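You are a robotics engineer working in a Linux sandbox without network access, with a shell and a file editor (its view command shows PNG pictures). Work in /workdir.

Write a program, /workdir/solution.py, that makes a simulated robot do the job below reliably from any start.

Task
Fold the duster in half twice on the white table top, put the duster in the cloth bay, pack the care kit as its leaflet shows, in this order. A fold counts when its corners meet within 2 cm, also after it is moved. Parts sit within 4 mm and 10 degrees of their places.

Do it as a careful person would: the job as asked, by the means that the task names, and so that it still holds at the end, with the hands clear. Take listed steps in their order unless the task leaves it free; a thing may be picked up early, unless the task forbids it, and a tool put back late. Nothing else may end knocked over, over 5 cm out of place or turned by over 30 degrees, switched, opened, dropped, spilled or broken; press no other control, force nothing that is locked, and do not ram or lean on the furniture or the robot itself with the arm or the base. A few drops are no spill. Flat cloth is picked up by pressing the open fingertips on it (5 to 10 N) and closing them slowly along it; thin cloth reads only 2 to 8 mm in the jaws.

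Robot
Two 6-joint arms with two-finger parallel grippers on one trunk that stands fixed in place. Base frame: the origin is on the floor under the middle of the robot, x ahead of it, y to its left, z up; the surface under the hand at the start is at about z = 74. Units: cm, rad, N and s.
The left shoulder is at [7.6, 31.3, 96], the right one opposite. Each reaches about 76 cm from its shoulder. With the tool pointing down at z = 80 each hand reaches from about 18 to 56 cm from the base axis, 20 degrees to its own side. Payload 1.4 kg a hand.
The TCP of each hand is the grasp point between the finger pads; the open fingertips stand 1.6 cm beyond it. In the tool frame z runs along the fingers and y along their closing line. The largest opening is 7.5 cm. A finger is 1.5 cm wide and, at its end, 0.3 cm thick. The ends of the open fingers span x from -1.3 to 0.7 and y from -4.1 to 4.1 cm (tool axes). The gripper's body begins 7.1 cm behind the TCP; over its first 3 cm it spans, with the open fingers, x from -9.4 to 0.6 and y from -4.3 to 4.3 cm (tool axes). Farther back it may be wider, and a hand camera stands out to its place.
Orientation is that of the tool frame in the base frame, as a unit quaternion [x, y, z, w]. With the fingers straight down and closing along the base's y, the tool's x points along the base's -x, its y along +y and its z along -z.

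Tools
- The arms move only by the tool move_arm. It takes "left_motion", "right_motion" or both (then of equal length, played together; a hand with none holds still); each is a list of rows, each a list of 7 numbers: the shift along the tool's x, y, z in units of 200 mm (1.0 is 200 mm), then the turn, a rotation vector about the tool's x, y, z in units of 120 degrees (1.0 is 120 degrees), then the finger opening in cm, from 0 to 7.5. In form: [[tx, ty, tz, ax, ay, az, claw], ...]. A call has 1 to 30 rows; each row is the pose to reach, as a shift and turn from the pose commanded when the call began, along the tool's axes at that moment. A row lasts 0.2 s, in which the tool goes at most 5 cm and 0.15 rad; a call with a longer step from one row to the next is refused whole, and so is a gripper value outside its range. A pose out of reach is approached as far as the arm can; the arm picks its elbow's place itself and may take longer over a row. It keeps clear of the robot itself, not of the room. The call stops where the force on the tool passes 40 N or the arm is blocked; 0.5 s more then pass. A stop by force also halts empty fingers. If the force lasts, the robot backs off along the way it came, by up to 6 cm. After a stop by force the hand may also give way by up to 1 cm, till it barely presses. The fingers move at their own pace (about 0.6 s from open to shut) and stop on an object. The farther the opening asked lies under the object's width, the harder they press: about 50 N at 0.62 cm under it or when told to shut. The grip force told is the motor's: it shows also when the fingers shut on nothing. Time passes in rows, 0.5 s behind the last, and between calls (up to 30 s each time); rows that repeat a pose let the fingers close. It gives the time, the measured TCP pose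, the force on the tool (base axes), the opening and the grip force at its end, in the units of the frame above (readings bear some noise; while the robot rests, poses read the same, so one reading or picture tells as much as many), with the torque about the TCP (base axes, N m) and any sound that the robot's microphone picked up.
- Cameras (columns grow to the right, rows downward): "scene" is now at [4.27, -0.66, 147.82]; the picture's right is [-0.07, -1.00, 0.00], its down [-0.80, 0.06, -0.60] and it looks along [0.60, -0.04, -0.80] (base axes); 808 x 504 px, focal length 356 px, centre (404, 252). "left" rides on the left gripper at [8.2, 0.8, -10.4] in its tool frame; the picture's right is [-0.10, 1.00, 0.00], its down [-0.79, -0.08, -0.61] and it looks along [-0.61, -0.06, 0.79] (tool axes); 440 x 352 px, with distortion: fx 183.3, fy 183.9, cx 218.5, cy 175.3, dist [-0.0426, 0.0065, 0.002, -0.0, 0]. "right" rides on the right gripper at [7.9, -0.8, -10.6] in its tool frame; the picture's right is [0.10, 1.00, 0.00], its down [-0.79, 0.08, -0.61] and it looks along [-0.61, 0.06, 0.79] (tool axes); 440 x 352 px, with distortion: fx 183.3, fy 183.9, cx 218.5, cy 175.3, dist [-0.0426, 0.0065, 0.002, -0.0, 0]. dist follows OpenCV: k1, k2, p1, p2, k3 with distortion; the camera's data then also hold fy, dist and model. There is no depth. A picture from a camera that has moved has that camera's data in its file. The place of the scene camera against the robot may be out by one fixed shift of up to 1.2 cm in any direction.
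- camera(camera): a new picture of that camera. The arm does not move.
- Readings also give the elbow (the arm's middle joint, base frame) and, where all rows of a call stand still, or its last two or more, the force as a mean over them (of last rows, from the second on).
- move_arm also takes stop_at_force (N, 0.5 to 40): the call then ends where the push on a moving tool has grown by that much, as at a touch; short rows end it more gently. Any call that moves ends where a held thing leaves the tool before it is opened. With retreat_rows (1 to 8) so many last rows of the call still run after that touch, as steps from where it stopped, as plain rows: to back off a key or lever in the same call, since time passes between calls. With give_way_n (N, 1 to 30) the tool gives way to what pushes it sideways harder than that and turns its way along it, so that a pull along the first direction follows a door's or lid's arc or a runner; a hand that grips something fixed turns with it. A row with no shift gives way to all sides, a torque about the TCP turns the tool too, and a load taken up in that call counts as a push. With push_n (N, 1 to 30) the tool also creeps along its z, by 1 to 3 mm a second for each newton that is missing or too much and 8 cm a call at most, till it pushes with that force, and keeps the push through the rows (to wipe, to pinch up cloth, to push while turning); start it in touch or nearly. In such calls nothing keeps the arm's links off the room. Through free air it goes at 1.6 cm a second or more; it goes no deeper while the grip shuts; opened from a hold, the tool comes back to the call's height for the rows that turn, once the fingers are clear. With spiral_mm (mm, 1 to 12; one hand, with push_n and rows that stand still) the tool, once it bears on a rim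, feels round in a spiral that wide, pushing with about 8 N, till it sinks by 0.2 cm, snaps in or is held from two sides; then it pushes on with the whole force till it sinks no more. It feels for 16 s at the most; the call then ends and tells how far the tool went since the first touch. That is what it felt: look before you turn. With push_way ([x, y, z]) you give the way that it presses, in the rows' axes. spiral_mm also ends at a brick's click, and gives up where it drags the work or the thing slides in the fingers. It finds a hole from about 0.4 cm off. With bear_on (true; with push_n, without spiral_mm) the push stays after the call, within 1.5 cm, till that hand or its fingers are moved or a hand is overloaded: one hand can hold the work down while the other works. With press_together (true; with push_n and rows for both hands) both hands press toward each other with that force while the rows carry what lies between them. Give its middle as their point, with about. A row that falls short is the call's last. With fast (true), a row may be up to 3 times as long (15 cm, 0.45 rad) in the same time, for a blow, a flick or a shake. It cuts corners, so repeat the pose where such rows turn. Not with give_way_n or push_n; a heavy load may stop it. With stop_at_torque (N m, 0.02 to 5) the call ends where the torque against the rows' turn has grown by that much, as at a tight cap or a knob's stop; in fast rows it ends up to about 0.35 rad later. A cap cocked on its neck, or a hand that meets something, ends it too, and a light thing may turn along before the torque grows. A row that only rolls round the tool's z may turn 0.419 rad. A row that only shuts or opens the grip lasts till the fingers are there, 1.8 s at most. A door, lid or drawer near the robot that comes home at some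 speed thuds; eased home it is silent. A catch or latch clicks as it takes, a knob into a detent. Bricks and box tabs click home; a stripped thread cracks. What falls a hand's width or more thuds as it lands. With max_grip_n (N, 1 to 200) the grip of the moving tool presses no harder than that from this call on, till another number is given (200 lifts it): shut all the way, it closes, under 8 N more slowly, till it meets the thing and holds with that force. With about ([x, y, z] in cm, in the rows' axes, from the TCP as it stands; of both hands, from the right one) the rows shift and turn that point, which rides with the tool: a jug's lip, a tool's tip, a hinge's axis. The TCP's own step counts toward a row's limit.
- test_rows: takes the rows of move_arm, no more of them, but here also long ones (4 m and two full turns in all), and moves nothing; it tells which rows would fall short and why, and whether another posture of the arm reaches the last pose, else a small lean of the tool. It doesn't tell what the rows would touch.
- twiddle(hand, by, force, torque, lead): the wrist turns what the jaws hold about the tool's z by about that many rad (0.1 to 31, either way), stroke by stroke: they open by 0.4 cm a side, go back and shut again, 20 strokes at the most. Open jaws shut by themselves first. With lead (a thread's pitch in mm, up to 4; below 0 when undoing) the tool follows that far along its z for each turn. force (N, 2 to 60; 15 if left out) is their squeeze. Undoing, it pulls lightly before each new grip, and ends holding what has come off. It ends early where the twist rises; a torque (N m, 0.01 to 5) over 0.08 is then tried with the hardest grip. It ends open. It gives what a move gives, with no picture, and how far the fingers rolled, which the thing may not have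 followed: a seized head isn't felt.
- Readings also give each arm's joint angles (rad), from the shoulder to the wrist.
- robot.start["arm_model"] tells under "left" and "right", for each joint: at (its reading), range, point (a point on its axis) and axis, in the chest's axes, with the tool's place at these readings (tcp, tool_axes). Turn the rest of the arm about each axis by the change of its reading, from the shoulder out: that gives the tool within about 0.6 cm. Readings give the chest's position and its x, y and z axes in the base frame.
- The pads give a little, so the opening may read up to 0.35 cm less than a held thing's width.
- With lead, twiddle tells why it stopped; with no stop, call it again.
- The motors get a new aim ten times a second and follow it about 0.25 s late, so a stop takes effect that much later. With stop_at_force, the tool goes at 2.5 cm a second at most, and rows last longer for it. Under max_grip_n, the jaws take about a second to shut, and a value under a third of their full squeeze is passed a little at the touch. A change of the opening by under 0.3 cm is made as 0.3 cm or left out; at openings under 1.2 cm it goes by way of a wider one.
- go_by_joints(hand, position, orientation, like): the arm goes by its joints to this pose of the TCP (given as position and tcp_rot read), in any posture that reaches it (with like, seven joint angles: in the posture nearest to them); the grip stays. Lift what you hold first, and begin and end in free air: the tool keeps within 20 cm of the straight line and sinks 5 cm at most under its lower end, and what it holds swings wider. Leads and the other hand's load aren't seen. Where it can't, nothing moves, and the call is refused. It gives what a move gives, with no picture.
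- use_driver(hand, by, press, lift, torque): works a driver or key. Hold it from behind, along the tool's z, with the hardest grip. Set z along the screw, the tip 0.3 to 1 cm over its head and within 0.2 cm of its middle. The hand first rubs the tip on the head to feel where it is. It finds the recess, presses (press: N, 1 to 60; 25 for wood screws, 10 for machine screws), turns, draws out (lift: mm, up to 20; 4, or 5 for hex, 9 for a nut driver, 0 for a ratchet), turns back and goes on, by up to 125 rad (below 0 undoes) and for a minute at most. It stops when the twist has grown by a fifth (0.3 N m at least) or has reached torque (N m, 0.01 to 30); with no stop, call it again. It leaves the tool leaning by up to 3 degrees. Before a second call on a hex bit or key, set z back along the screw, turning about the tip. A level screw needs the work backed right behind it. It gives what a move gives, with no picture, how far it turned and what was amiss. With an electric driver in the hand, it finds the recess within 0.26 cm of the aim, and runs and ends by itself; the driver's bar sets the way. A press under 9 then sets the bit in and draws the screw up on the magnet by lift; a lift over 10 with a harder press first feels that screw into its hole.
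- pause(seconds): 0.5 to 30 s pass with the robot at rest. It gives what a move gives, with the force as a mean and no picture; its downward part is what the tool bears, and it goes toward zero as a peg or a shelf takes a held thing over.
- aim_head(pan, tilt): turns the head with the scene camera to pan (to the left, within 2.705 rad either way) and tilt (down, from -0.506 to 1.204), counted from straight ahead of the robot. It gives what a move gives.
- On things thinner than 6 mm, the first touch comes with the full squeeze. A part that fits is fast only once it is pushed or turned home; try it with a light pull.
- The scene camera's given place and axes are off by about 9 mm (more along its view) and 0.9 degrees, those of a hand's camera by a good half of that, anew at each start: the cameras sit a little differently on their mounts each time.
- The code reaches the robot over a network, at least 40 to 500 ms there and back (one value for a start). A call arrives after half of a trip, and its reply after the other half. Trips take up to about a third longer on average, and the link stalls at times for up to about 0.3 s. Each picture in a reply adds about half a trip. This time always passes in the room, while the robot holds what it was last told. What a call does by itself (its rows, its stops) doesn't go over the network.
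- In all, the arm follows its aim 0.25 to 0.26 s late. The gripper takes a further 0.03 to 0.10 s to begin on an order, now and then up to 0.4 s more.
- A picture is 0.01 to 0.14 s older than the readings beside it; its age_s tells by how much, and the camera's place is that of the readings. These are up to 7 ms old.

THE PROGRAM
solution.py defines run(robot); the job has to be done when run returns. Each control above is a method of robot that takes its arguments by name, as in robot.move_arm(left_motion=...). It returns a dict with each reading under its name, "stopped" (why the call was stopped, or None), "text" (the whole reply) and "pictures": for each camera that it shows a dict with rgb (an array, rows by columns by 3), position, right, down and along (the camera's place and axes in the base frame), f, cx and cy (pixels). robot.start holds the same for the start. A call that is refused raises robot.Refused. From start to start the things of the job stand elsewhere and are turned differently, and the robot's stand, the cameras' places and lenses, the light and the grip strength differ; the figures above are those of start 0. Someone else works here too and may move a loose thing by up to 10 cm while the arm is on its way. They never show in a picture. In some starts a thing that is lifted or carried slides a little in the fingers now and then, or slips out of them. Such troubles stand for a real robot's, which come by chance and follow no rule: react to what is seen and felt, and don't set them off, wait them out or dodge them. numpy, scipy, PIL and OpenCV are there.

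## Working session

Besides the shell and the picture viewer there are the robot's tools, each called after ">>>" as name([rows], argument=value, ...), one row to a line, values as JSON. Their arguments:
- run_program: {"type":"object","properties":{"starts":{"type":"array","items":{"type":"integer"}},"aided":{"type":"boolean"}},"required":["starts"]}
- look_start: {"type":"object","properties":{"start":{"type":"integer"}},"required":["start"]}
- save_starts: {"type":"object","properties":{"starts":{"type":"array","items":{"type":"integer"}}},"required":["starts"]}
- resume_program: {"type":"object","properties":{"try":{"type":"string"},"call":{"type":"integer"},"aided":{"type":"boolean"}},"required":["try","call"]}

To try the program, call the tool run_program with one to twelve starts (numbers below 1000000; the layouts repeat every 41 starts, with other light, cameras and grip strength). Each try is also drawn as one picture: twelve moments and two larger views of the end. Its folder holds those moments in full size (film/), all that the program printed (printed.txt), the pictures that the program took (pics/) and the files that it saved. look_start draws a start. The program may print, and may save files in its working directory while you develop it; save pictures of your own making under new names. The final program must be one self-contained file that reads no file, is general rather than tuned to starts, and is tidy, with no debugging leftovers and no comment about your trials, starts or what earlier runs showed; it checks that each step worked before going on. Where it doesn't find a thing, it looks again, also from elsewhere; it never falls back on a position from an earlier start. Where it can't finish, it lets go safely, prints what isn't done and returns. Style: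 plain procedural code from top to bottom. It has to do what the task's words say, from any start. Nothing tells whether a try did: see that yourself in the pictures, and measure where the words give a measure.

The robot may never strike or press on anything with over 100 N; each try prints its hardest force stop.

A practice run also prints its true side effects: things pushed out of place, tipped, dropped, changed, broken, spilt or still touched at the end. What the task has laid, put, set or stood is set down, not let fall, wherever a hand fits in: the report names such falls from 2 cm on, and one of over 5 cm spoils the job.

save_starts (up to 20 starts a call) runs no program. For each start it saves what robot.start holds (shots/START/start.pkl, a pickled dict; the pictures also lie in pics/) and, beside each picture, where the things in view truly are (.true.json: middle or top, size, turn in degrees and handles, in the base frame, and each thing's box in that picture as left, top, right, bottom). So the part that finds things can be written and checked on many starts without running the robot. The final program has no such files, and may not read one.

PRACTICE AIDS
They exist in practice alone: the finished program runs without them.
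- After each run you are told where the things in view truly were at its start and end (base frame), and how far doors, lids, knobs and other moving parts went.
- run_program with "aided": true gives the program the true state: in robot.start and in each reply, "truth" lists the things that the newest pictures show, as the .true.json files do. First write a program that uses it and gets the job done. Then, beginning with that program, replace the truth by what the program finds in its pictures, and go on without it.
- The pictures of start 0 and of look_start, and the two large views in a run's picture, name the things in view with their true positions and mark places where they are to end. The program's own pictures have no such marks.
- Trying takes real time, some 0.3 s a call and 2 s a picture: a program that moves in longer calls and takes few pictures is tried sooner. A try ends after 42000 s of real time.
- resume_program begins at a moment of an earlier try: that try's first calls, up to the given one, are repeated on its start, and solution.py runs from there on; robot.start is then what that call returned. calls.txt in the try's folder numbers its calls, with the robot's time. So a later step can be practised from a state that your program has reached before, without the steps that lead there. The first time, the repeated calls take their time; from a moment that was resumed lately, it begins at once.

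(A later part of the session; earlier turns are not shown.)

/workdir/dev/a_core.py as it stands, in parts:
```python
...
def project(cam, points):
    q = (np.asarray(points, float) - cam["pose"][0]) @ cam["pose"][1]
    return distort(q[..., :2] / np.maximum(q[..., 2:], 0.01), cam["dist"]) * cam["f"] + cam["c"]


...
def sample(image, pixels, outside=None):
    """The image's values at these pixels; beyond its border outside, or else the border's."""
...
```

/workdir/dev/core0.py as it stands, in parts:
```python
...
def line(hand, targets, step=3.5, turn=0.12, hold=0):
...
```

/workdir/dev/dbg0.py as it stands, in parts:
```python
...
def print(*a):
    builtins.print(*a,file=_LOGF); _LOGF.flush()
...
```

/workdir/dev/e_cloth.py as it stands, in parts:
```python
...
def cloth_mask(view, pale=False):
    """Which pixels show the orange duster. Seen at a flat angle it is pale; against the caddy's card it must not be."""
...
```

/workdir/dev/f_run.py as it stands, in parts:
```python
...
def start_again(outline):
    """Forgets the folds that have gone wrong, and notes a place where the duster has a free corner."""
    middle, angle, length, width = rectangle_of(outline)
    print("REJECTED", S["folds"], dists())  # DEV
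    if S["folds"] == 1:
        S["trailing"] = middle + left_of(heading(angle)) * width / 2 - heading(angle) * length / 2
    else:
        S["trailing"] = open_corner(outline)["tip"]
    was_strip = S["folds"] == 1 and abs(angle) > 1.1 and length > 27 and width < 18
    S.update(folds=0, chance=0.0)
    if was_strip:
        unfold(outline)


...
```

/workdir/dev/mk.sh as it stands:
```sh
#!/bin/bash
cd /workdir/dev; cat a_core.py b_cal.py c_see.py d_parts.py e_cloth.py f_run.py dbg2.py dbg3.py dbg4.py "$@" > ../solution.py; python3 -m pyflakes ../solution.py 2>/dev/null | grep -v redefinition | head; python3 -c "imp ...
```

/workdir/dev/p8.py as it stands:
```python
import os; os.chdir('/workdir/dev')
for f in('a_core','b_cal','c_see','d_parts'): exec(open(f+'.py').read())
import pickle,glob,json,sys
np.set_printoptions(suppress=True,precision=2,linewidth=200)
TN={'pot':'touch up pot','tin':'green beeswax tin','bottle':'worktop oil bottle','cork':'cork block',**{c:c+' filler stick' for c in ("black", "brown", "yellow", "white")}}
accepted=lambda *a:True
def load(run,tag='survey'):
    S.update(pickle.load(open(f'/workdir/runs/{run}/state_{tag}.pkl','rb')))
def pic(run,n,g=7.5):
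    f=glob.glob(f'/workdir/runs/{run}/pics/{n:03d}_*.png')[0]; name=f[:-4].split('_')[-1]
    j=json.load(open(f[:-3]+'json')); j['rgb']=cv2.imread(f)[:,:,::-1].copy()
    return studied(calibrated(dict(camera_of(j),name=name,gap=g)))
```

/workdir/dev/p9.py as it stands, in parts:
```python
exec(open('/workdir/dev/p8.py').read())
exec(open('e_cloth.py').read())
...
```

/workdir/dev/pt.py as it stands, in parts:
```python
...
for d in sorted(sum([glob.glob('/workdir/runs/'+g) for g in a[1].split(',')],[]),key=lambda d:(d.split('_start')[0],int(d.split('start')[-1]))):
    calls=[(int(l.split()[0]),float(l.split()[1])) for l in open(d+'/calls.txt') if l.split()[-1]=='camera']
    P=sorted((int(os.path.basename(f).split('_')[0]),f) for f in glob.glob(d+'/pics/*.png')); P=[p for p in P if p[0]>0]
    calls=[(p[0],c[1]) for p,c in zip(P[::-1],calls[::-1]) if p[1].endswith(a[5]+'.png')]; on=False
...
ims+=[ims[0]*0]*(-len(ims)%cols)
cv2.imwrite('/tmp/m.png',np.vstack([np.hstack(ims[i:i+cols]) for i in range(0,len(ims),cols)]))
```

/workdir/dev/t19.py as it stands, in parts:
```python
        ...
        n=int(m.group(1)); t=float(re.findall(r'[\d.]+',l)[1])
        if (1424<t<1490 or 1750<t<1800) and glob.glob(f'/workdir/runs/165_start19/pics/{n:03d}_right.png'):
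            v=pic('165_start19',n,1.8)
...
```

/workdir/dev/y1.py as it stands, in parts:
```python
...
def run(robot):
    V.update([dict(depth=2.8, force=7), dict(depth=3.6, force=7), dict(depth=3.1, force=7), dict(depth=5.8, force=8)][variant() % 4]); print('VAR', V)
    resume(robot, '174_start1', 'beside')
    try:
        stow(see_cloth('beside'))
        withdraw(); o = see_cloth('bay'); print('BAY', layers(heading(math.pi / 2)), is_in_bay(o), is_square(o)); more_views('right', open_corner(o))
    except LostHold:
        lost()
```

```bash
cd /workdir/runs; for s in 0 2 4 6 8 12 15 19 22 28; do echo "== $s"; awk '/ START /{p=1} /RELEASED|LOST/{if(p)print; p=0} p' 184_start$s/log.txt | grep -E "START|bear|pinch|RELEASED|LOST|ready|shut" | awk '/bear/{printf "%s/%s ", $4, $5; next} {print}' | cut -c1-260; done
```

```text
== 0
 559.8 START (-0.4 0.5 0.2) (-29.2 0.5 -0.1) (-28.8 0.6 -0.1) max 29.2
0.63/6.6 0.81/9.3 0.72/8.9 0.76/8.8 0.61/8.3 0.84/8.9  580.7    pinch right [35.28 -4.33] open 3.8 down [-0.26 -0.04  0.07] got [0.38 1.63 0.15] gap 0.23 (1, [-1.0, 12.2, -1.9])
 594.2 SHOW ready top/bot [[0.4, 1.4, 1.3], [0.0, 0.3, 1.4]] L [1.  3.6 3. ] K [5.5 8.5 9. ] in tool [[2.4, -1.5, -0.3], [3.2, -1.7, -1.2]] F 0.3 6.01 0.23 far [[29.3, 0.8, 0.1], [28.9, 0.3, 0.4]]
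 601.1 SHOW shut top/bot [[1.3, 1.1, 3.0], [0.2, 1.7, 1.4]] L [2.1 4.1 1.7] K [5.6 8.6 9. ] in tool [[1.6, 0.2, -2.9], [1.5, -1.7, -2.1]] F 1.4 0.2 0.23 far [[28.1, 0.4, 0.2], [28.2, 0.2, 0.4]]
 622.2 RELEASED (0.1 0.2 0.1) (0.6 -1.6 0.2) (-0.3 -1.0 0.3) max 1.9
== 2
 724.7 START (-0.2 1.0 0.6) (-27.8 1.6 0.0) (-29.5 1.1 0.0) max 29.5
1.00/6.5 0.61/7.8 0.82/7.4 0.42/9.2  740.7    pinch right [35.07 -5.51] open 3.8 down [-0.48 -0.1  -0.01] got [-0.1   1.08 -0.03] gap 0.21 (2, [-0.2, 11.7, -2.1])
 752.2 SHOW ready top/bot [[2.1, 0.3, 0.2], [0.7, 0.2, 0.1]] L [1.6 3.5 2.8] K [5.6 7.9 8.6] in tool [[4.0, -1.1, 0.2], [3.7, -2.3, -0.4]] F 0.7 6.03 0.22 far [[29.9, 1.7, 0.1], [29.7, 0.8, 0.7]]
 758.2 SHOW shut top/bot [[1.3, -0.1, 2.0], [1.0, 0.3, 0.1]] L [2.9 3.6 1.6] K [5.7 7.9 8.6] in tool [[2.3, -1.0, -3.1], [2.8, -2.4, -1.7]] F 0.2 0.8 0.22 far [[29.8, 1.8, 0.1], [29.7, 0.9, 0.7]]
 774.0 RELEASED (-0.1 1.5 0.4) (-1.1 1.2 1.2) (-12.2 -3.7 1.5) max 13.2
== 4
 499.8 START (-0.3 0.2 0.0) (-29.1 0.6 0.1) (-29.4 0.6 0.0) max 29.4
0.52/8.2 0.63/9.8 0.76/8.0 0.50/6.7 0.35/7.4  518.8    pinch right [34.71 -5.93] open 3.8 down [-0.27 -0.06  0.11] got [0.02 1.29 0.11] gap 0.0 (3, [-0.6, 12.1, -2.0])
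0.77/5.9 0.44/9.0  531.6    pinch right [34.94 -5.78] open 4.3 down [-0.18 -0.08  0.11] got [0.02 1.47 0.16] gap 0.12 (3, [-1.3, 11.8, -2.1])
 544.7 SHOW ready top/bot [[-0.8, 0.3, 1.1], [-1.0, -0.0, 0.8]] L [0.7 3.7 2.9] K [4.8 8.6 9. ] in tool [[3.2, -2.2, -1.3], [3.5, -2.6, -1.4]] F -0.4 5.96 0.12 far [[28.6, 1.1, 0.1], [28.2, 1.0, 0.1]]
 551.4 SHOW shut top/bot [[0.5, 0.4, 3.3], [-1.1, 1.7, 2.1]] L [1.6 4.  1.9] K [4.7 8.6 9. ] in tool [[1.9, -0.0, -3.5], [0.9, -2.1, -2.8]] F 0.2 0.2 0.12 far [[27.2, 0.9, 0.1], [27.0, 0.8, 0.1]]
 569.5 RELEASED (0.2 0.1 0.0) (0.1 -1.0 0.2) (-0.2 -0.7 0.7) max 1.2
== 6
 793.5 START (0.5 0.6 0.5) (-28.5 0.6 0.6) (-28.6 0.6 0.5) max 29.2
1.00/7.3 0.63/9.9 1.00/8.1 0.96/9.7 -0.59/7.8 -0.35/7.3  814.5    pinch right [35.78 -4.95] open 3.8 down [-0.42 -0.11  0.17] got [0.39 1.65 0.68] gap 0.18 (3, [-0.8, 12.4, -1.8])
 827.5 SHOW ready top/bot [[0.5, -0.2, 0.8], [0.3, -0.3, 0.7]] L [1.7 3.7 2.9] K [5.5 8.4 8.9] in tool [[3.9, -2.2, -1.3], [3.9, -2.4, -1.3]] F 1.3 5.96 0.18 far [[28.9, 0.6, 0.1], [29.4, 0.1, 0.7]]
 834.3 SHOW shut top/bot [[1.9, -0.6, 0.9], [1.2, 0.2, 1.6]] L [3.  4.1 1.8] K [5.5 8.4 8.9] in tool [[3.9, -1.4, -2.5], [2.7, -1.6, -2.9]] F 0.6 0.22 0.18 far [[28.9, 0.6, 0.1], [29.4, 0.1, 0.6]]
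 852.7 RELEASED (0.4 0.6 0.1) (-0.1 0.5 0.2) (-0.9 0.8 0.2) max 1.3
== 8
 572.5 START (-0.1 0.2 0.3) (-29.3 0.3 0.2) (-28.3 0.7 0.0) max 29.3
1.00/6.4 1.00/7.7 0.64/7.9 0.81/8.7 0.77/7.4 -0.18/7.8  590.6    pinch right [35.09 -4.97] open 3.8 down [-0.22 -0.06 -0.43] got [ 0.36  1.44 -0.34] gap 0.2 (0, [-2.0, 10.5, -1.4])
 602.2 SHOW ready top/bot [[-1.0, 2.5, 2.8], [-0.1, 0.6, 0.3]] L [0.8 4.2 2.9] K [5.2 8.3 8.3] in tool [[0.9, -1.6, -1.7], [3.9, -2.2, -0.6]] F 0.1 5.98 0.2 far [[29.0, 0.8, 0.1], [28.1, 0.3, 0.5]]
 608.0 SHOW shut top/bot [[0.1, 2.8, 4.6], [1.0, 0.5, 1.7]] L [2.  4.6 1.9] K [5.2 8.3 8.3] in tool [[-0.3, 0.1, -3.8], [3.1, -0.8, -2.7]] F 1.9 0.2 0.2 far [[28.5, 0.6, 0.1], [27.0, -0.2, 0.6]]
 623.0 RELEASED (-1.6 0.9 0.4) (2.2 -2.2 0.8) (-0.5 -0.2 0.6) max 4.9
1129.4 START (0.1 0.2 0.1) (-28.5 0.6 -0.3) (-28.9 0.3 -0.3) max 29.0
1.00/6.4 1.00/5.8 1.00/8.3 0.92/8.5 -0.40/7.9 1146.8    pinch right [35.56 -5.13] open 3.8 down [-0.27 -0.01 -0.42] got [ 0.27  1.54 -0.37] gap 0.18 (0, [-1.5, 11.8, -1.5])
1158.6 SHOW ready top/bot [[0.1, 1.9, 1.4], [-1.0, 0.4, 0.3]] L [0.2 4.  3. ] K [5.1 8.1 8.4] in tool [[2.4, -1.0, -0.2], [3.8, -2.6, -0.8]] F 1.5 5.94 0.15 far [[28.3, 0.7, 0.4], [28.4, 0.5, 0.5]]
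1164.3 SHOW shut top/bot [[0.5, 2.0, 2.7], [-0.8, 1.1, 1.6]] L [1.2 4.4 1.6] K [5.1 8.1 8.3] in tool [[1.2, 0.1, -2.5], [2.0, -1.6, -2.9]] F 0.0 0.2 0.15 far [[27.9, 0.5, 0.4], [28.0, 0.4, 0.5]]
1179.9 RELEASED (0.1 0.0 0.0) (-0.6 -1.1 0.6) (-1.0 0.0 0.9) max 1.5
== 12
 874.4 START (0.1 0.6 -0.1) (-27.9 0.2 0.9) (-28.4 -0.0 0.8) max 28.5
1.00/7.1 0.90/6.4 1.00/8.8 0.92/7.6 -1.00/7.8 0.05/8.3  898.0    pinch right [34.9  -5.62] open 3.8 down [-0.3  -0.09 -0.14] got [0.08 1.31 0.  ] gap 0.18 (2, [-0.4, 12.2, -1.1])
 912.5 SHOW ready top/bot [[0.6, 0.2, 1.0], [0.3, 0.6, 1.1]] L [1.4 5.7 2.7] K [5.4 8.7 8.5] in tool [[5.1, -1.6, -2.3], [4.6, -1.8, -2.4]] F 0.0 5.99 0.18 far [[28.8, 0.3, 0.2], [29.0, -0.3, 0.1]]
 920.5 SHOW shut top/bot [[0.9, 1.7, 1.3], [1.0, 0.9, 1.4]] L [3.  6.3 2.4] K [5.3 8.9 8.3] in tool [[3.6, -2.3, -3.0], [4.2, -2.1, -3.5]] F 1.0 0.22 0.18 far [[28.8, 0.3, 0.2], [28.9, -0.3, 0.1]]
 942.9 RELEASED (-0.0 0.5 0.0) (-1.5 1.8 0.4) (-0.5 2.0 0.6) max 2.3
== 15
 796.5 START (0.3 0.9 0.9) (-28.9 0.6 1.6) (-29.1 0.3 0.0) max 29.4
0.70/6.4 0.92/9.7 0.78/9.1 0.52/6.9 0.86/9.3 0.48/6.4  815.3    pinch right [35.04 -4.82] open 3.8 down [-0.06  0.13  0.02] got [0.4  1.77 0.05] gap 0.21 (1, [0.4, 11.8, -0.4])
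 827.5 SHOW ready top/bot [[0.9, -0.6, 1.7], [0.3, 0.2, 0.1]] L [1.7 3.1 2.8] K [5.2 8.  8.9] in tool [[3.3, -1.3, -1.7], [3.2, -2.7, -0.4]] F 0.2 6.01 0.21 far [[29.3, 1.2, 0.1], [29.7, 0.4, 1.1]]
 833.6 SHOW shut top/bot [[3.0, -1.1, 3.0], [0.9, 1.7, 2.2]] L [3.2 3.4 1.9] K [5.2 8.  8.9] in tool [[3.1, 0.5, -3.5], [0.5, -1.7, -2.3]] F 1.8 0.21 0.21 far [[28.9, 1.1, 0.1], [29.3, 0.3, 1.1]]
 849.9 RELEASED (0.2 0.9 0.1) (0.1 0.8 0.2) (-0.5 0.2 1.3) max 1.6
== 19
 424.9 START (-0.6 0.4 0.6) (-29.7 -0.3 0.3) (-29.2 0.5 0.7) max 29.7
0.89/8.2 0.60/7.9 0.66/8.7 0.46/6.9 0.38/8.4  442.0    pinch right [35.05 -5.33] open 3.8 down [-0.35  0.03  0.52] got [0.42 1.48 0.57] gap 0.21 (2, [-1.8, 10.9, -2.2])
 453.7 SHOW ready top/bot [[-0.5, 2.5, 1.7], [0.1, 2.1, 1.3]] L [0.6 4.4 3.1] K [5.8 8.5 9.4] in tool [[1.8, -1.8, -0.7], [2.5, -1.5, -0.3]] F 0.9 5.98 0.21 far [[29.3, 1.0, 0.1], [28.6, 0.6, 0.6]]
 459.5 SHOW shut top/bot [[0.7, 2.5, 3.3], [1.2, 2.3, 2.4]] L [1.5 4.6 1.7] K [5.9 8.5 9.4] in tool [[0.7, 0.3, -2.6], [1.5, 0.2, -1.9]] F 1.3 0.21 0.21 far [[28.8, 0.8, 0.1], [28.0, 0.4, 0.7]]
 474.6 RELEASED (-1.0 0.5 0.3) (1.3 -1.5 2.6) (-1.7 -0.2 1.6) max 3.8
== 22
 549.9 START (-0.3 1.5 0.2) (-29.1 1.9 0.1) (-29.0 1.2 -0.2) max 29.1
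1.00/7.0 0.94/9.4 0.65/9.3 0.60/8.7 0.55/8.7 -0.35/8.5  570.8    pinch right [35.3  -5.91] open 3.8 down [-0.34 -0.05 -0.04] got [0.24 1.21 0.01] gap 0.19 (1, [-0.3, 11.7, -2.1])
 584.0 SHOW ready top/bot [[0.9, 0.1, 1.0], [0.9, 0.7, 0.1]] L [1.6 3.8 3. ] K [5.8 8.3 8.6] in tool [[3.7, -1.7, -1.0], [3.6, -2.2, -0.1]] F 0.4 6.02 0.19 far [[29.6, 2.0, 0.3], [29.3, 0.5, 0.5]]
 590.9 SHOW shut top/bot [[2.9, -0.3, 3.3], [2.5, 0.8, 1.8]] L [3.2 4.3 2.1] K [5.7 8.3 8.6] in tool [[3.1, 0.5, -3.6], [2.7, -0.7, -2.1]] F 0.9 0.22 0.19 far [[29.6, 2.0, 0.3], [29.2, 0.5, 0.4]]
 610.1 RELEASED (-0.5 1.2 0.0) (0.0 1.3 0.0) (-1.4 1.1 0.4) max 1.8
== 28
 625.2 START (-0.3 -0.0 0.9) (-29.0 0.5 0.0) (-28.8 0.1 0.0) max 29.0
1.00/6.9 0.85/8.0 0.68/7.4 0.74/8.5 1.00/7.8 -1.00/7.9  646.2    pinch right [35.2  -4.56] open 3.8 down [-0.09  0.   -0.13] got [ 0.26  1.72 -0.05] gap 0.21 (0, [-0.5, 12.6, -1.7])
 659.5 SHOW ready top/bot [[0.2, -0.1, 0.6], [-0.1, -0.1, 0.5]] L [0.9 3.3 2.9] K [4.9 8.3 8.8] in tool [[3.7, -1.9, -0.7], [3.6, -2.2, -0.7]] F -0.3 6.02 0.21 far [[29.1, 0.8, 0.1], [28.8, 0.8, 1.0]]
 666.5 SHOW shut top/bot [[1.4, -0.6, 3.1], [0.8, 0.5, 1.2]] L [2.3 3.6 1.9] K [4.9 8.3 8.8] in tool [[2.6, 0.0, -3.7], [2.3, -1.6, -2.1]] F 2.3 0.24 0.21 far [[28.6, 0.7, 0.1], [28.3, 0.7, 1.0]]
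 685.8 RELEASED (-0.1 -0.0 0.6) (0.1 -0.2 0.6) (-1.2 -0.3 1.5) max 1.9
1051.6 START (0.6 0.3 0.1) (-28.2 0.1 1.0) (-28.4 0.2 0.4) max 29.0
0.78/7.4 1.00/6.9 0.90/8.4 0.20/8.3 1070.1    pinch right [34.74 -4.42] open 3.8 down [-0.32 -0.03 -0.15] got [-0.11  1.13 -0.1 ] gap 0.0 (0, [-0.5, 12.4, -1.7])
1.00/7.3 0.85/7.4 -0.47/8.4 -0.59/8.2 0.92/7.5 0.80/8.2 1089.3    pinch right [34.67 -4.09] open 4.3 down [-0.11 -0.06 -0.15] got [ 0.09  1.41 -0.08] gap 0.21 (1, [-1.4, 9.8, -0.7])
1102.8 SHOW ready top/bot [[-0.1, 2.5, 2.2], [-1.8, 1.0, 0.8]] L [-0.3  4.6  3. ] K [5.  8.3 8.7] in tool [[2.2, -0.3, -0.5], [3.5, -2.4, -1.3]] F 1.1 5.98 0.21 far [[27.1, 1.8, 0.1], [27.6, 1.6, 0.3]]
1109.8 SHOW shut top/bot [[0.5, 2.6, 2.5], [0.1, 0.6, 2.7]] L [0.8 4.7 1.9] K [5.  8.3 8.6] in tool [[1.4, 0.2, -1.8], [2.8, -0.0, -3.3]] F 1.5 0.21 0.21 far [[26.6, 1.6, 0.1], [27.1, 1.4, 0.3]]
1129.7 RELEASED (0.0 -0.1 0.4) (-0.4 -4.1 0.2) (-1.0 -0.4 1.0) max 4.1
```

```bash
cd /workdir/dev; cat > t22.py <<'EOF'
"""t22.py run_glob : crease scoops - top view before, with the fingers' places, and the picture after"""
exec(open('/workdir/dev/p8.py').read())
exec(open('e_cloth.py').read())
import re
ims=[]
for d in sorted(sum([glob.glob('/workdir/runs/'+g) for g in sys.argv[1].split(',')],[]),key=lambda d:(d.split('_start')[0],int(d.split('start')[-1]))):
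    run=d.split('/')[-1]
    calls=[(int(l.split()[0]),float(l.split()[1])) for l in open(d+'/calls.txt') if l.split()[-1]=='camera']
    P=sorted((int(os.path.basename(f).split('_')[0]),f) for f in glob.glob(d+'/pics/*.png')); P=[p for p in P if p[0]>0]
    calls=[(p[0],c[1]) for p,c in zip(P[::-1],calls[::-1]) if p[1].endswith('right.png')][::-1]
    tag=None; bears=[]
    if not glob.glob(d+'/state_packet*') and not glob.glob(d+'/state_turned*'): load('174_start1','beside'); tag='beside' if int(run[:3])<184 else None
    for l in open(d+'/log.txt'):
        m=re.search(r'MARK (turned\d+|packet\d+)',l)
        if m: tag=m.group(1); load(run,tag)
        if 'REJECTED' in l or 'MARK bay' in l: tag=None
        if not tag or not re.search(sys.argv[2],tag): continue
        m=re.search(r'pinch right \[(.*?)\] open (\S+) down \[(.*?)\] got \[(.*?)\] gap (\S+)',l)
        if m:
            t=float(l.split()[0]); k=int(np.argmin([abs(c[1]-t) for c in calls])); f=lambda s:np.array(s.split(),float)
            spot,op,down,got=f(m.group(1)),float(m.group(2)),f(m.group(3)),f(m.group(4))
            v=pic(run,calls[k-1][0],op); K=20
            X,Y=np.meshgrid(spot[0]+4-np.arange(10*K)/K,spot[1]+5-np.arange(9*K)/K,indexing='ij')
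            px=project(v,np.stack([X,Y,0*X+74.3],-1)); im=sample(v['rgb'],px)[:,:,::-1].copy()
            M=sample(np.float32(cloth_mask(v,True)),px,0)[int(3.5*K):int(5*K)].mean(0); edge=Y[0][np.nonzero(M>.5)[0].max()] if (M>.5).any() else 0
            P2=lambda q:(int((spot[1]+5-q[1])*K),int((spot[0]+4-q[0])*K))
            for s in(1,-1): q=spot+down[:2]+[0,s*op/2]; cv2.line(im,P2(q+[.7,0]),P2(q-[.7,0]),(255,0,0),2)
            q=spot+got[:2]; cv2.line(im,P2(q+[.7,0]),P2(q-[.7,0]),(0,160,0),1)
            aft=cv2.imread(f'{d}/pics/{calls[k][0]:03d}_right.png')[::-1,::-1][150:300,120:300]; aft=cv2.resize(aft,(240,200),interpolation=cv2.INTER_CUBIC)
            im=np.uint8(255*(np.hstack([im,aft])/255.)**.75); txt='%s d%.1f>%.1f g%s'%(run.replace('_start','/'),spot[1]+down[1]+op/2-edge,spot[1]+got[1]+float(m.group(5))/2-edge,m.group(5))
            print(txt, 'cam y %.1f z %.1f'%(v['pose'][0][1]-edge,v['pose'][0][2]-74)); cv2.putText(im,txt,(2,14),0,.55,(0,0,255),2); ims.append(im)
cols=4; ims+=[ims[0]*0]*(-len(ims)%cols)
cv2.imwrite('/tmp/m.png',np.vstack([np.hstack(ims[i:i+cols]) for i in range(0,len(ims),cols)]))
EOF
python3 t22.py '17[2-8]_*,184_*' 'packet|beside'
```

```text
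172/1 d4.8>4.9 g1.0 cam y -1.9 z 15.9
173/1 d1.8>2.2 g0.0 cam y -2.2 z 15.7
173/1 d3.6>2.4 g0.25 cam y -1.5 z 16.5
174/1 d3.4>3.4 g0.25 cam y -2.1 z 15.9
175/1 d2.9>2.9 g0.5 cam y -2.4 z 15.8
176/1 d3.5>3.6 g0.25 cam y -2.3 z 15.9
177/1 d3.1>3.1 g0.3 cam y -2.4 z 15.9
178/1 d5.7>5.5 g0.28 cam y -2.0 z 15.8
184/0 d2.9>2.0 g0.2 cam y -0.8 z 15.4
184/4 d3.1>2.5 g0.0 cam y -1.1 z 16.3
184/4 d3.5>3.0 g0.2 cam y -1.0 z 16.3
184/22 d2.9>3.4 g1.15 cam y -0.8 z 15.3
```

View /tmp/m.png

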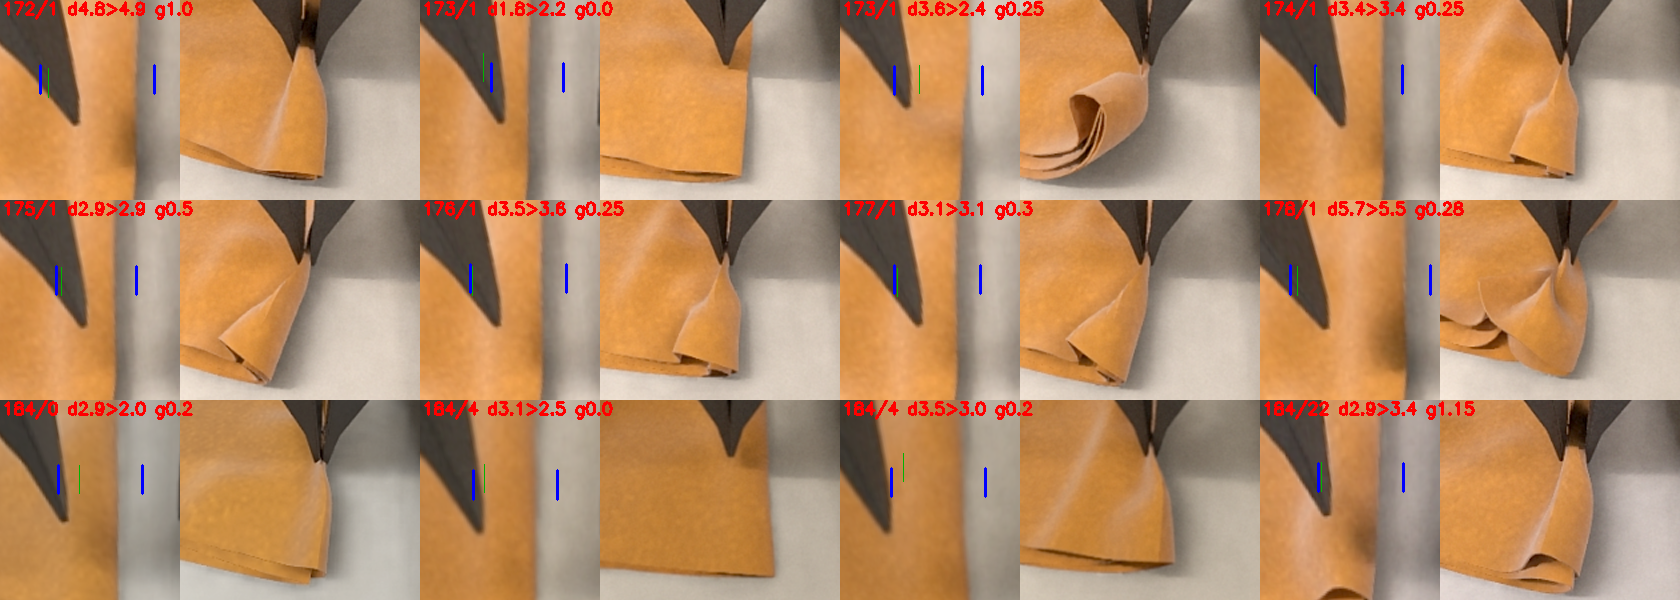

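```bash
cd /workdir/dev; python3 t22.py '184_*' 'turned'
```

```text
184/0 d2.5>2.4 g0.23 cam y 1.3 z 16.0
184/2 d2.4>1.8 g0.21 cam y -0.3 z 15.6
184/4 d2.4>1.8 g0.0 cam y 0.6 z 15.3
184/4 d2.8>2.3 g0.12 cam y 0.9 z 16.0
184/6 d2.4>2.4 g0.18 cam y 0.2 z 16.3
184/8 d2.4>2.1 g0.2 cam y 0.3 z 15.8
184/8 d2.5>2.2 g0.18 cam y 0.1 z 15.5
184/12 d2.4>2.0 g0.18 cam y 1.2 z 15.9
184/15 d2.6>2.5 g0.21 cam y 0.9 z 15.6
184/19 d2.5>2.2 g0.21 cam y 1.2 z 16.0
184/22 d2.4>1.9 g0.19 cam y 0.6 z 15.2
184/28 d2.6>2.5 g0.21 cam y -0.1 z 15.8
184/28 d2.5>1.7 g0.0 cam y 0.8 z 15.5
184/28 d3.0>2.4 g0.21 cam y 0.9 z 15.9
```

View /tmp/m.png

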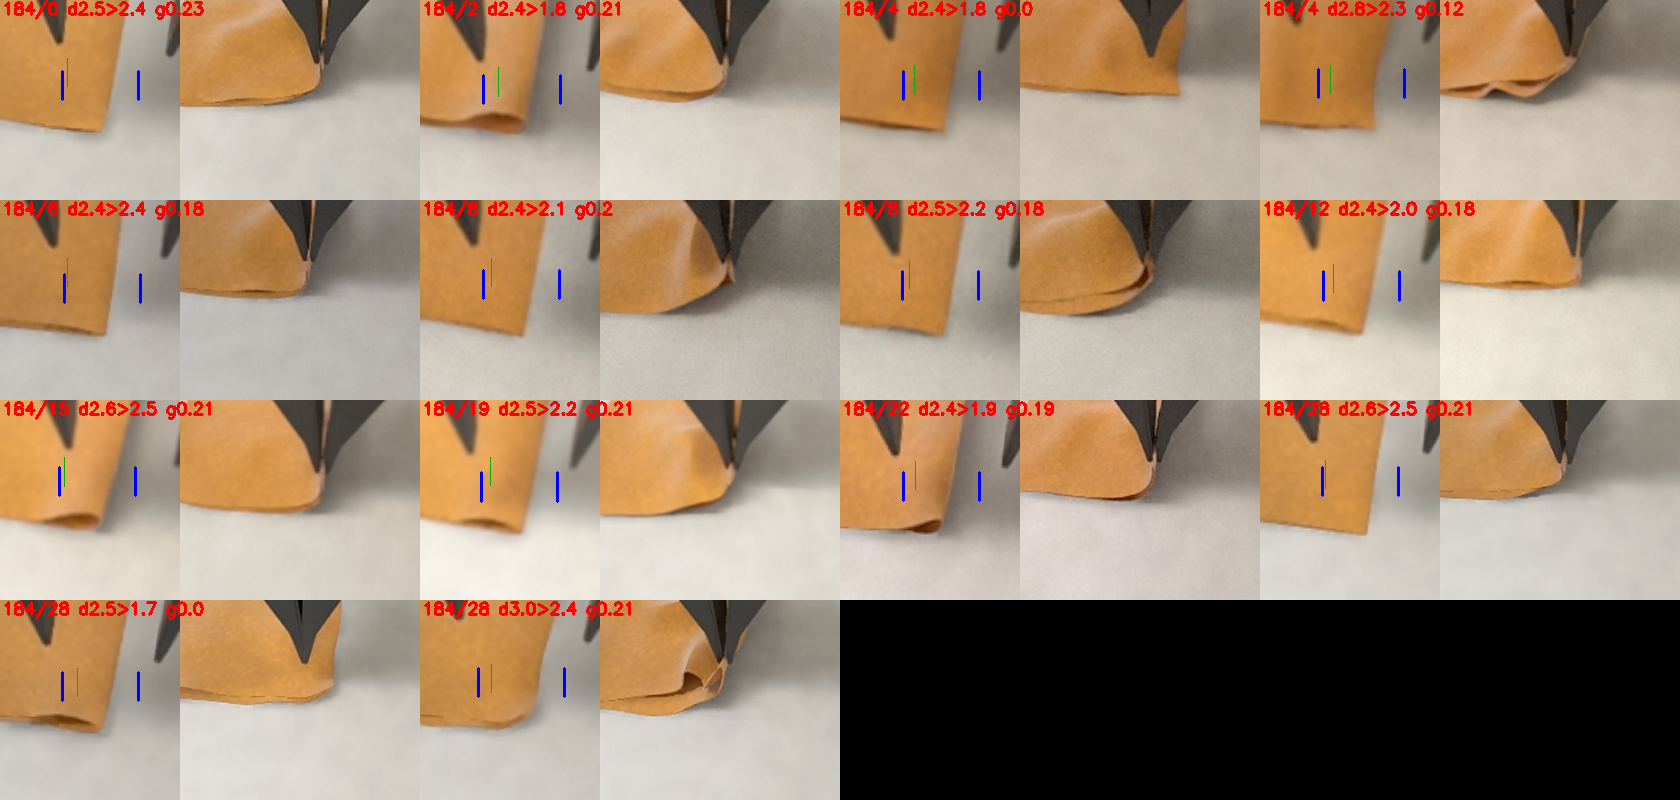

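```bash
cd /workdir/runs; grep -l -i -E " top [0-9]+ (bay|stowed|inbay)|STOWED|BAY " */log.txt | tr '\n' ' '; echo; grep -E "MARK packet" 184_start{0,4,22}/log.txt; for s in 0 4 22; do grep pause 184_start$s/calls.txt | awk '$2>660 && $2<690'; done; tail -3 ../dev/l2.py; grep -n "def show\|def more_views" ../dev/*.py | head
```

```text
031_start21/log.txt 042_start5/log.txt 048_start21/log.txt 049_start21/log.txt 069_start11/log.txt 070_start11/log.txt 072_start11/log.txt 073_start1/log.txt 077_start0/log.txt 077_start24/log.txt 080_start0/log.txt 080_start11/log.txt 080_start24/log.txt 080_start5/log.txt 082_start1/log.txt 082_start2/log.txt 082_start4/log.txt 082_start7/log.txt 124_start14/log.txt 124_start3/log.txt 138_start14/log.txt 143_start14/log.txt 149_start14/log.txt 164_start29/log.txt 165_start1/log.txt 165_start12/log.txt 165_start15/log.txt 165_start19/log.txt 165_start22/log.txt 165_start25/log.txt 165_start27/log.txt 165_start3/log.txt 165_start30/log.txt 165_start5/log.txt 165_start7/log.txt 165_start9/log.txt 171_start1/log.txt 172_start1/log.txt 173_start1/log.txt 174_start1/log.txt 175_start1/log.txt 176_start1/log.txt 177_start1/log.txt 178_start1/log.txt 184_start0/log.txt 184_start10/log.txt 184_start12/log.txt 184_start15/log.txt 184_start19/log.txt 184_start2/log.txt 184_start22/log.txt 184_start25/log.txt 184_start28/log.txt 184_start4/log.txt 184_start6/log.txt 184_start8/log.txt 
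184_start0/log.txt: 633.6 MARK packet65
184_start0/log.txt: 688.7 MARK packet69
184_start4/log.txt: 580.7 MARK packet57
184_start4/log.txt: 629.9 MARK packet61
184_start4/log.txt: 671.1 MARK packet65
184_start22/log.txt: 620.5 MARK packet67
184_start22/log.txt: 674.4 MARK packet71
384 688.7 s pause
442 671.1 s pause
383 674.4 s pause
    return meet

LIMIT = 850
../dev/dbg4.py:72:def show(tag, a):
../dev/dbg4.py:81:def more_views(hand, corner):
../dev/k2.py:65:def show(x):
../dev/x0.py:2:def show(tag, a):
```

```bash
cd /workdir/runs; for r in 069_start11 070_start11 072_start11 073_start1 077_start0 077_start24 080_start0 080_start11 080_start24 080_start5 082_start1 082_start2 082_start4 082_start7 124_start14 124_start3; do echo "== $r"; grep -i -E -B7 " top [0-9]+ (bay|stowed|inbay)" $r/log.txt | grep -E "pinch|top |scoop|gap" | cut -c1-220 | tail -4; done; sed -n 68,100p ../dev/dbg4.py
```

```text
== 069_start11
== 070_start11
== 072_start11
== 073_start1
== 077_start0
== 077_start24
== 080_start0
== 080_start11
== 080_start24
== 080_start5
== 082_start1
== 082_start2
== 082_start4
== 082_start7
== 124_start14
== 124_start3
def near_corner3(p):
    if not tr(): return
    E = np.array(tr()[0]) + at(gauge(), 0) - p; i = int(np.linalg.norm(E, axis=1).argmin()); return i, E[i].round(1).tolist()

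def show(tag, a):
    keep(look('left'), 'L' + tag)
    if not tr(): return
    A = np.array([[*a, 0], [*-left_of(a), 0], [0, 0, 1]]); O = at(S['P0'], 74)
    C = np.array(tr()[0])[S['layers']] + at(gauge(), 0)
    print('SHOW', tag, 'top/bot', ((C[2:] - O) @ A.T).round(1).tolist(), 'L', ((tip_of('left') - O) @ A.T).round(1), 'K', ((tip_of('right') - O) @ A.T).round(1),
          'in tool', ((C[2:] - tip_of('left')) @ S['pose']['left'][1]).round(1).tolist(), 'F', S['last']['left_ft_force'][2], gap('left'), gap('right'), 'far', ((C[:2] - O) @ A.T).round(1).tolist())


def more_views(hand, corner):
    S['far'] = {hand: corner}; S['grip'][hand] = OPEN; lv = level_at(corner['tip'] + 5 * corner['inward'])
    for k, (inside, height, pitch) in enumerate(((6.5, 2.4 + 8 * lv, 0.62 - 0.5 * lv), (8, 2.2 + 3 * lv, 0.15), (7, 2.2 + 3 * lv, -0.3))):
        spot = corner['tip'] + inside * corner['inward']
        yaw = bearing(hand, spot) + np.clip(wrap(angle_of(corner["inward"]) - bearing(hand, spot)), -1.7, 1.7)
        pose = holding(hand, spot, height, tool(yaw, pitch))
        travel({hand: [pose] * 2}) if k else approach({hand: pose})
        sample_view(look(hand), 'mv%d_%d%s' % (k, S['folds'], hand), heading(S.get('open corner', 0) - math.pi / 4))
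```

```bash
cd /workdir/runs; for r in 069_start11 072_start11 073_start1 077_start0 077_start24 080_start0 080_start11 080_start24 080_start5 082_start1 082_start2 082_start4 082_start7 124_start14 124_start3; do echo "== $r"; grep -i -E -B12 "STOWED|BAY " $r/log.txt | grep -v "Not done\|In the cloth" | grep -i -E "pinch|top |scoop|gap|stowed|bay " | cut -c1-250 | tail -4; done 2>&1 | head -80
```

```text
== 069_start11
 599.3 top 1 quarter ([[47.6, -2.0, 74.4], [47.3, -1.7, 74.4], [46.5, -0.9, 74.2], [46.1, -1.2, 74.4]], 0.28, 75.7) area 218 [0.4, 1.1, 0.5, 1.7, 1.6, 1.3]
 620.3    pinch right [ 30.67 -11.39] down [0.06 0.02 0.19] got [2.36 1.68 0.24] gap 0.27 (3, array([12.5,  8.8]))
 637.7 BAY ('in frame', [[0.5, 1.0, 0.6], [0.5, 0.7, 0.7], [-0.2, -0.5, 0.7], [-0.6, -1.3, 0.8]]) [0.3, 1.4, 0.9, 2.6, 1.7, 2.3] [ 48.21 -44.62]
== 072_start11
 635.3    pinch right [34.78 -7.28] down [0.33 0.18 0.2 ] got [2.85 1.07 0.29] gap 0.39 (3, array([5.9, 9.8]))
 658.5 top 16 loop ([[41.5, -47.2, 74.5], [41.3, -47.7, 74.6], [41.0, -47.7, 74.7], [42.3, -47.3, 74.8]], 0.26, 76.7) area 208 [0.5, 0.3, 1.4, 0.9, 0.7, 1.1]
 658.5 INBAY True True
 663.6 BAY (0.5 -0.0 0.5) (0.7 -0.8 0.8) (-0.1 0.3 0.7) max 1.4
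== 073_start1
 570.9    pinch right [ 37.32 -14.19] down [-0.12  0.13  0.16] got [0.98 2.7  0.24] gap 0.4 (2, array([ 5.6, 14. ]))
 592.3 top 46 loop ([[39.6, -33.4, 74.6], [40.0, -33.8, 74.5], [39.4, -34.3, 75.0], [39.3, -33.3, 74.9]], 0.26, 76.4) area 206 [0.6, 0.9, 1.0, 0.4, 1.0, 0.9]
 592.3 INBAY True False
 598.0 BAY (0.5 0.3 0.6) (0.6 0.6 0.9) (-0.4 0.7 1.0) max 1.0
== 077_start0
 577.3    pinch right [31.55 -6.25] down [0.14 0.1  0.16] got [2.02 1.82 0.2 ] gap 0.27 (2, array([12.7,  8. ]))
 599.9 top 50 loop ([[39.6, -26.7, 74.5], [39.6, -26.7, 74.5], [42.3, -27.9, 75.4], [41.4, -26.5, 75.0]], 0.27, 77.1) area 219 [0.0, 3.1, 1.7, 1.9, 3.1, 1.9]
 599.9 INBAY True True
 604.0 BAY (0.0 0.0 0.5) (0.2 -1.8 1.0) (-1.2 -2.7 1.4) max 3.1
== 077_start24
 606.6    pinch right [ 45.15 -10.17] down [ 0.07 -0.    0.06] got [0.25 2.93 0.13] gap 0.24 (1, array([9.1, 5.3]))
 627.0 top 56 loop ([[50.3, -36.0, 74.5], [50.5, -38.8, 76.0], [51.1, -37.6, 74.8], [50.7, -36.3, 74.5]], 0.27, 76.8) area 175 [3.2, 1.8, 1.4, 0.5, 1.8, 2.9]
 627.0 INBAY True False
 630.2 BAY (-0.3 -0.4 0.5) (-1.6 -0.8 0.8) (-2.8 -0.2 2.0) max 3.2
== 080_start0
 832.2    pinch right [32.41 -4.19] down [0.23 0.19 0.32] got [2.49 1.95 0.42] gap 0.2 (3, array([-2.1,  0.8]))
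 855.1 top 67 loop ([[43.0, -25.8, 75.8], [44.0, -27.8, 74.7], [41.4, -24.0, 75.6], [42.2, -26.5, 75.8]], 0.27, 77.7) area 220 [2.5, 4.7, 2.6, 1.1, 2.4, 2.5]
 855.1 INBAY True True
 859.3 BAY (-3.5 -3.0 0.7) (-1.6 -1.8 1.8) (-2.4 -1.0 1.8) max 4.7
== 080_start11
 568.4    pinch right [ 36.22 -12.5 ] down [0.07 0.18 0.39] got [1.16 2.82 0.36] gap 0.33 (3, array([ 5.9, 12.8]))
 589.5 top 57 loop ([[38.9, -37.8, 75.4], [38.9, -37.7, 75.5], [40.1, -36.3, 76.3], [39.8, -37.9, 75.7]], 0.26, 76.8) area 125 [0.1, 2.0, 1.7, 1.0, 2.1, 0.9]
 589.5 INBAY True False
 593.2 BAY (0.1 0.0 1.5) (1.5 -1.2 2.3) (-0.1 -0.9 1.7) max 2.1
== 080_start24
 708.0    pinch right [33.34 -4.85] down [ 0.14  0.2  -0.03] got [2.07 2.05 0.08] gap 0.24 (0, array([11.4,  8.7]))
 728.4 top 65 loop ([[37.7, -37.2, 75.9], [36.7, -34.0, 75.2], [36.6, -34.2, 75.3], [38.7, -34.3, 75.6]], 0.27, 76.8) area 170 [3.4, 0.2, 2.1, 3.1, 3.3, 2.1]
 728.4 INBAY True False
 731.7 BAY (-0.2 0.1 1.3) (-0.3 -2.0 1.6) (-3.2 -1.0 1.9) max 3.4
== 080_start5
 676.7    pinch right [ 33.93 -11.06] down [0.09 0.28 0.06] got [1.87 2.72 0.12] gap 0.28 (1, array([ 6.5, 12.6]))
 697.3 top 64 loop ([[41.3, -35.9, 75.1], [41.3, -37.9, 75.0], [42.4, -35.5, 74.5], [42.4, -35.3, 75.0]], 0.26, 77.0) area 154 [2.0, 2.7, 0.5, 1.3, 1.3, 2.8]
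 697.3 INBAY True False
 701.1 BAY (0.2 0.0 1.0) (-0.4 1.1 1.1) (-2.4 1.1 1.0) max 2.8
== 082_start1
 648.6    pinch right [29.96 -8.44] down [-0.17  0.14  0.29] got [1.6  1.97 0.16] gap 0.38 (0, array([12.3, 14.2]))
 670.0 top 58 loop ([[38.9, -34.1, 75.6], [39.9, -33.2, 74.5], [39.8, -33.1, 74.6], [40.0, -32.8, 74.6]], 0.27, 76.5) area 199 [1.7, 0.2, 0.4, 2.0, 1.7, 0.4]
 670.0 INBAY True True
 674.0 BAY (0.1 0.1 0.6) (0.4 -0.2 0.6) (-0.7 1.1 1.6) max 2.0
== 082_start2
 782.3    pinch right [39.23 -3.27] down [-0.09  0.1   0.26] got [1.66 1.75 0.3 ] gap 0.18 (2, array([ 8.4, 14.2]))
 801.7 top 91 loop ([[49.6, -29.0, 75.4], [51.7, -29.0, 74.9], [47.7, -31.0, 74.9], [49.5, -29.0, 76.3]], 0.26, 78.0) area 198 [2.2, 4.5, 3.0, 0.9, 2.8, 2.6]
 801.7 INBAY True False
 805.5 BAY (-0.4 2.1 1.4) (-0.4 2.2 2.3) (-2.7 3.6 0.9) max 4.5
== 082_start4
 874.1    pinch right [ 37.81 -10.28] down [0.18 0.15 0.13] got [0.65 1.19 0.16] gap 0.36 (2, array([ 7. , 15.3]))
 895.3 top 74 loop ([[35.0, -44.5, 74.5], [36.1, -43.2, 74.5], [36.2, -45.0, 74.9], [37.5, -42.9, 74.7]], 0.25, 78.7) area 46 [1.7, 1.8, 2.5, 3.0, 1.4, 1.4]
 895.3 INBAY True False
 898.9 BAY (-1.3 1.1 0.5) (0.3 -1.4 0.7) (-1.8 -0.1 0.9) max 3.0
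== 082_start7
 618.6    pinch right [37.51 -3.08] down [0.11 0.19 0.09] got [1.16 1.21 0.08] gap 0.2 (0, array([12.5, 11.9]))
 639.3 top 57 loop ([[38.4, -39.0, 75.1], [37.2, -37.3, 75.3], [36.9, -38.0, 75.0], [39.3, -37.1, 74.5]], 0.27, 77.3) area 136 [2.1, 0.8, 2.6, 2.2, 1.8, 2.3]
 639.3 INBAY True False
 642.6 BAY (0.7 -0.3 1.3) (-1.0 -1.5 1.1) (0.9 -2.4 0.5) max 2.6
== 124_start14
 530.6    pinch right [28.06  2.34] down [-0.17  0.06 -0.25] got [ 1.07  1.77 -0.22] gap 0.22 55.9 (0, array([13. ,  6.2]))
 551.0 top 51 loop ([[43.6, -27.4, 74.9], [41.5, -25.6, 75.0], [38.1, -25.7, 74.9], [38.0, -25.4, 74.6]], 0.26, 77.0) area 207 [2.8, 3.4, 0.4, 6.0, 5.8, 3.5]
 551.0 INBAY True True
 554.7 BAY (-0.3 -0.1 0.9) (0.1 -3.5 1.0) (-1.5 -5.7 0.9) max 6.0
== 124_start3
 733.2    pinch right [27.8  -0.75] down [0.01 0.14 0.14] got [1.15 1.6  0.18] gap 0.22 52.0 (1, array([2.7, 5.1]))
 754.6 top 68 loop ([[38.2, -34.0, 74.7], [41.6, -44.9, 75.2], [38.1, -38.4, 74.7], [38.5, -35.2, 76.5]], 0.25, 77.2) area 175 [11.4, 7.4, 3.7, 2.2, 4.4, 10.3]
 754.6 INBAY True False
 758.0 BAY (-1.2 -0.3 2.5) (-4.4 0.1 0.7) (-10.9 -3.4 1.2) max 11.4
```

```bash
cd /workdir/runs; for r in 072_start11 073_start1 077_start0 077_start24 080_start0 080_start11 080_start24 080_start5 082_start1 082_start2 082_start4 082_start7 124_start14 124_start3; do echo -n "$r: "; grep -E -B30 -m1 " BAY " $r/log.txt | grep -E " max |pinch right" | tail -3 | sed -E 's/.*pinch right.*gap ([0-9.]+).*/ GAP \1 /' | cut -c1-90 | tr '\n' '|'; echo; done
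```

```text
072_start11:  635.3 GOT (0.3 0.3 0.2) (1.5 -0.6 0.4) (0.7 0.6 0.2) max 1.7| 645.9 WALL (0.3 0.0 2.0) (0.6 -0.6 2.4) (0.2 0.0 3.1) max 1.1| 663.6 BAY (0.5 -0.0 0.5) (0.7 -0.8 0.8) (-0.1 0.3 0.7) max 1.4|
073_start1:  570.9 GOT (0.9 0.7 0.1) (1.0 0.9 0.7) (0.1 0.4 0.8) max 1.5| 579.4 WALL (0.4 0.5 3.0) (0.4 0.8 3.2) (-0.4 0.8 3.7) max 1.1| 598.0 BAY (0.5 0.3 0.6) (0.6 0.6 0.9) (-0.4 0.7 1.0) max 1.0|
077_start0:  577.3 GOT (-0.0 0.2 0.1) (0.6 -1.2 0.7) (-0.8 -2.1 1.0) max 2.6| 587.0 WALL (0.0 -0.1 1.8) (0.6 -1.5 4.0) (-0.7 -2.3 4.3) max 3.5| 604.0 BAY (0.0 0.0 0.5) (0.2 -1.8 1.0) (-1.2 -2.7 1.4) max 3.1|
077_start24:  606.6 GOT (0.3 0.0 0.1) (-0.4 0.6 1.1) (-1.9 1.5 1.9) max 3.2| 615.3 WALL (-0.1 -0.3 2.8) (-1.2 -0.8 4.1) (-3.0 0.1 4.8) max 4.0| 630.2 BAY (-0.3 -0.4 0.5) (-1.6 -0.8 0.8) (-2.8 -0.2 2.0) max 3.2|
080_start0:  832.2 GOT (-3.8 -2.6 0.2) (-2.0 -0.8 2.3) (-15.8 -9.3 3.7) max 18.5| 842.1 WALL (-2.9 -1.9 3.5) (-0.5 -0.8 3.4) (-1.4 0.2 3.8) max 4.8| 859.3 BAY (-3.5 -3.0 0.7) (-1.6 -1.8 1.8) (-2.4 -1.0 1.8) max 4.7|
080_start11:  568.4 GOT (-0.3 0.2 0.1) (1.3 -0.9 1.2) (-0.9 -0.4 0.5) max 2.3| 577.3 WALL (-0.1 -0.1 2.8) (1.6 -1.2 3.8) (-0.5 -0.4 3.5) max 2.3| 593.2 BAY (0.1 0.0 1.5) (1.5 -1.2 2.3) (-0.1 -0.9 1.7) max 2.1|
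080_start24:  708.0 GOT (-0.5 0.5 0.3) (-0.4 -1.4 1.2) (-3.2 -1.1 1.4) max 3.6| 717.6 WALL (0.3 0.4 1.1) (0.5 -1.8 2.3) (-2.1 -0.7 4.6) max 5.0| 731.7 BAY (-0.2 0.1 1.3) (-0.3 -2.0 1.6) (-3.2 -1.0 1.9) max 3.4|
080_start5:  676.7 GOT (-0.1 0.0 0.9) (-1.3 1.8 0.9) (-2.5 1.1 0.8) max 2.9| 685.7 WALL (-0.3 -0.0 5.8) (-0.1 1.5 5.3) (-1.5 1.8 4.6) max 2.5| 701.1 BAY (0.2 0.0 1.0) (-0.4 1.1 1.1) (-2.4 1.1 1.0) max 2.8|
082_start1:  648.6 GOT (0.0 0.2 0.1) (0.2 -0.0 0.2) (-1.4 1.3 0.2) max 2.1| 658.0 WALL (-0.1 0.3 3.1) (0.1 0.0 3.2) (-1.3 1.5 3.1) max 2.1| 674.0 BAY (0.1 0.1 0.6) (0.4 -0.2 0.6) (-0.7 1.1 1.6) max 2.0|
082_start2:  782.3 GOT (-0.4 2.3 0.3) (-0.6 0.6 0.2) (-2.6 3.0 2.0) max 4.4| 790.9 WALL (0.3 2.2 2.0) (0.3 1.3 2.1) (-1.2 3.9 3.6) max 4.6| 805.5 BAY (-0.4 2.1 1.4) (-0.4 2.2 2.3) (-2.7 3.6 0.9) max 4.5|
082_start4:  874.1 GOT (-1.7 1.6 0.1) (-1.4 -1.4 1.4) (-2.3 -0.6 0.5) max 3.3| 883.5 WALL (-1.3 2.2 4.3) (-0.5 -1.0 4.3) (-1.7 1.0 4.3) max 3.3| 898.9 BAY (-1.3 1.1 0.5) (0.3 -1.4 0.7) (-1.8 -0.1 0.9) max 3.0|
082_start7:  618.6 GOT (0.6 -0.1 0.6) (-0.6 -1.4 0.6) (1.5 -2.2 0.1) max 2.7| 628.3 WALL (-0.2 -0.4 0.6) (-0.4 -1.3 4.6) (0.7 -2.5 1.7) max 4.1| 642.6 BAY (0.7 -0.3 1.3) (-1.0 -1.5 1.1) (0.9 -2.4 0.5) max 2.6|
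124_start14:  530.6 GOT (-0.4 -0.2 1.6) (0.8 -3.8 0.9) (-0.2 -6.8 0.4) max 6.8| 539.8 WALL (-0.3 -0.0 4.5) (0.8 -3.3 4.6) (0.0 -6.3 4.0) max 6.3| 554.7 BAY (-0.3 -0.1 0.9) (0.1 -3.5 1.0) (-1.5 -5.7 0.9) max 6.0|
124_start3:  733.2 GOT (-1.4 -0.7 2.2) (-5.9 -1.5 0.4) (-11.5 -7.5 1.3) max 13.7| 743.1 WALL (-1.8 -0.4 2.9) (-1.0 -0.2 0.9) (-6.4 -3.4 1.7) max 7.8| 758.0 BAY (-1.2 -0.3 2.5) (-4.4 0.1 0.7) (-10.9 -3.4 1.2) max 11.4|
```

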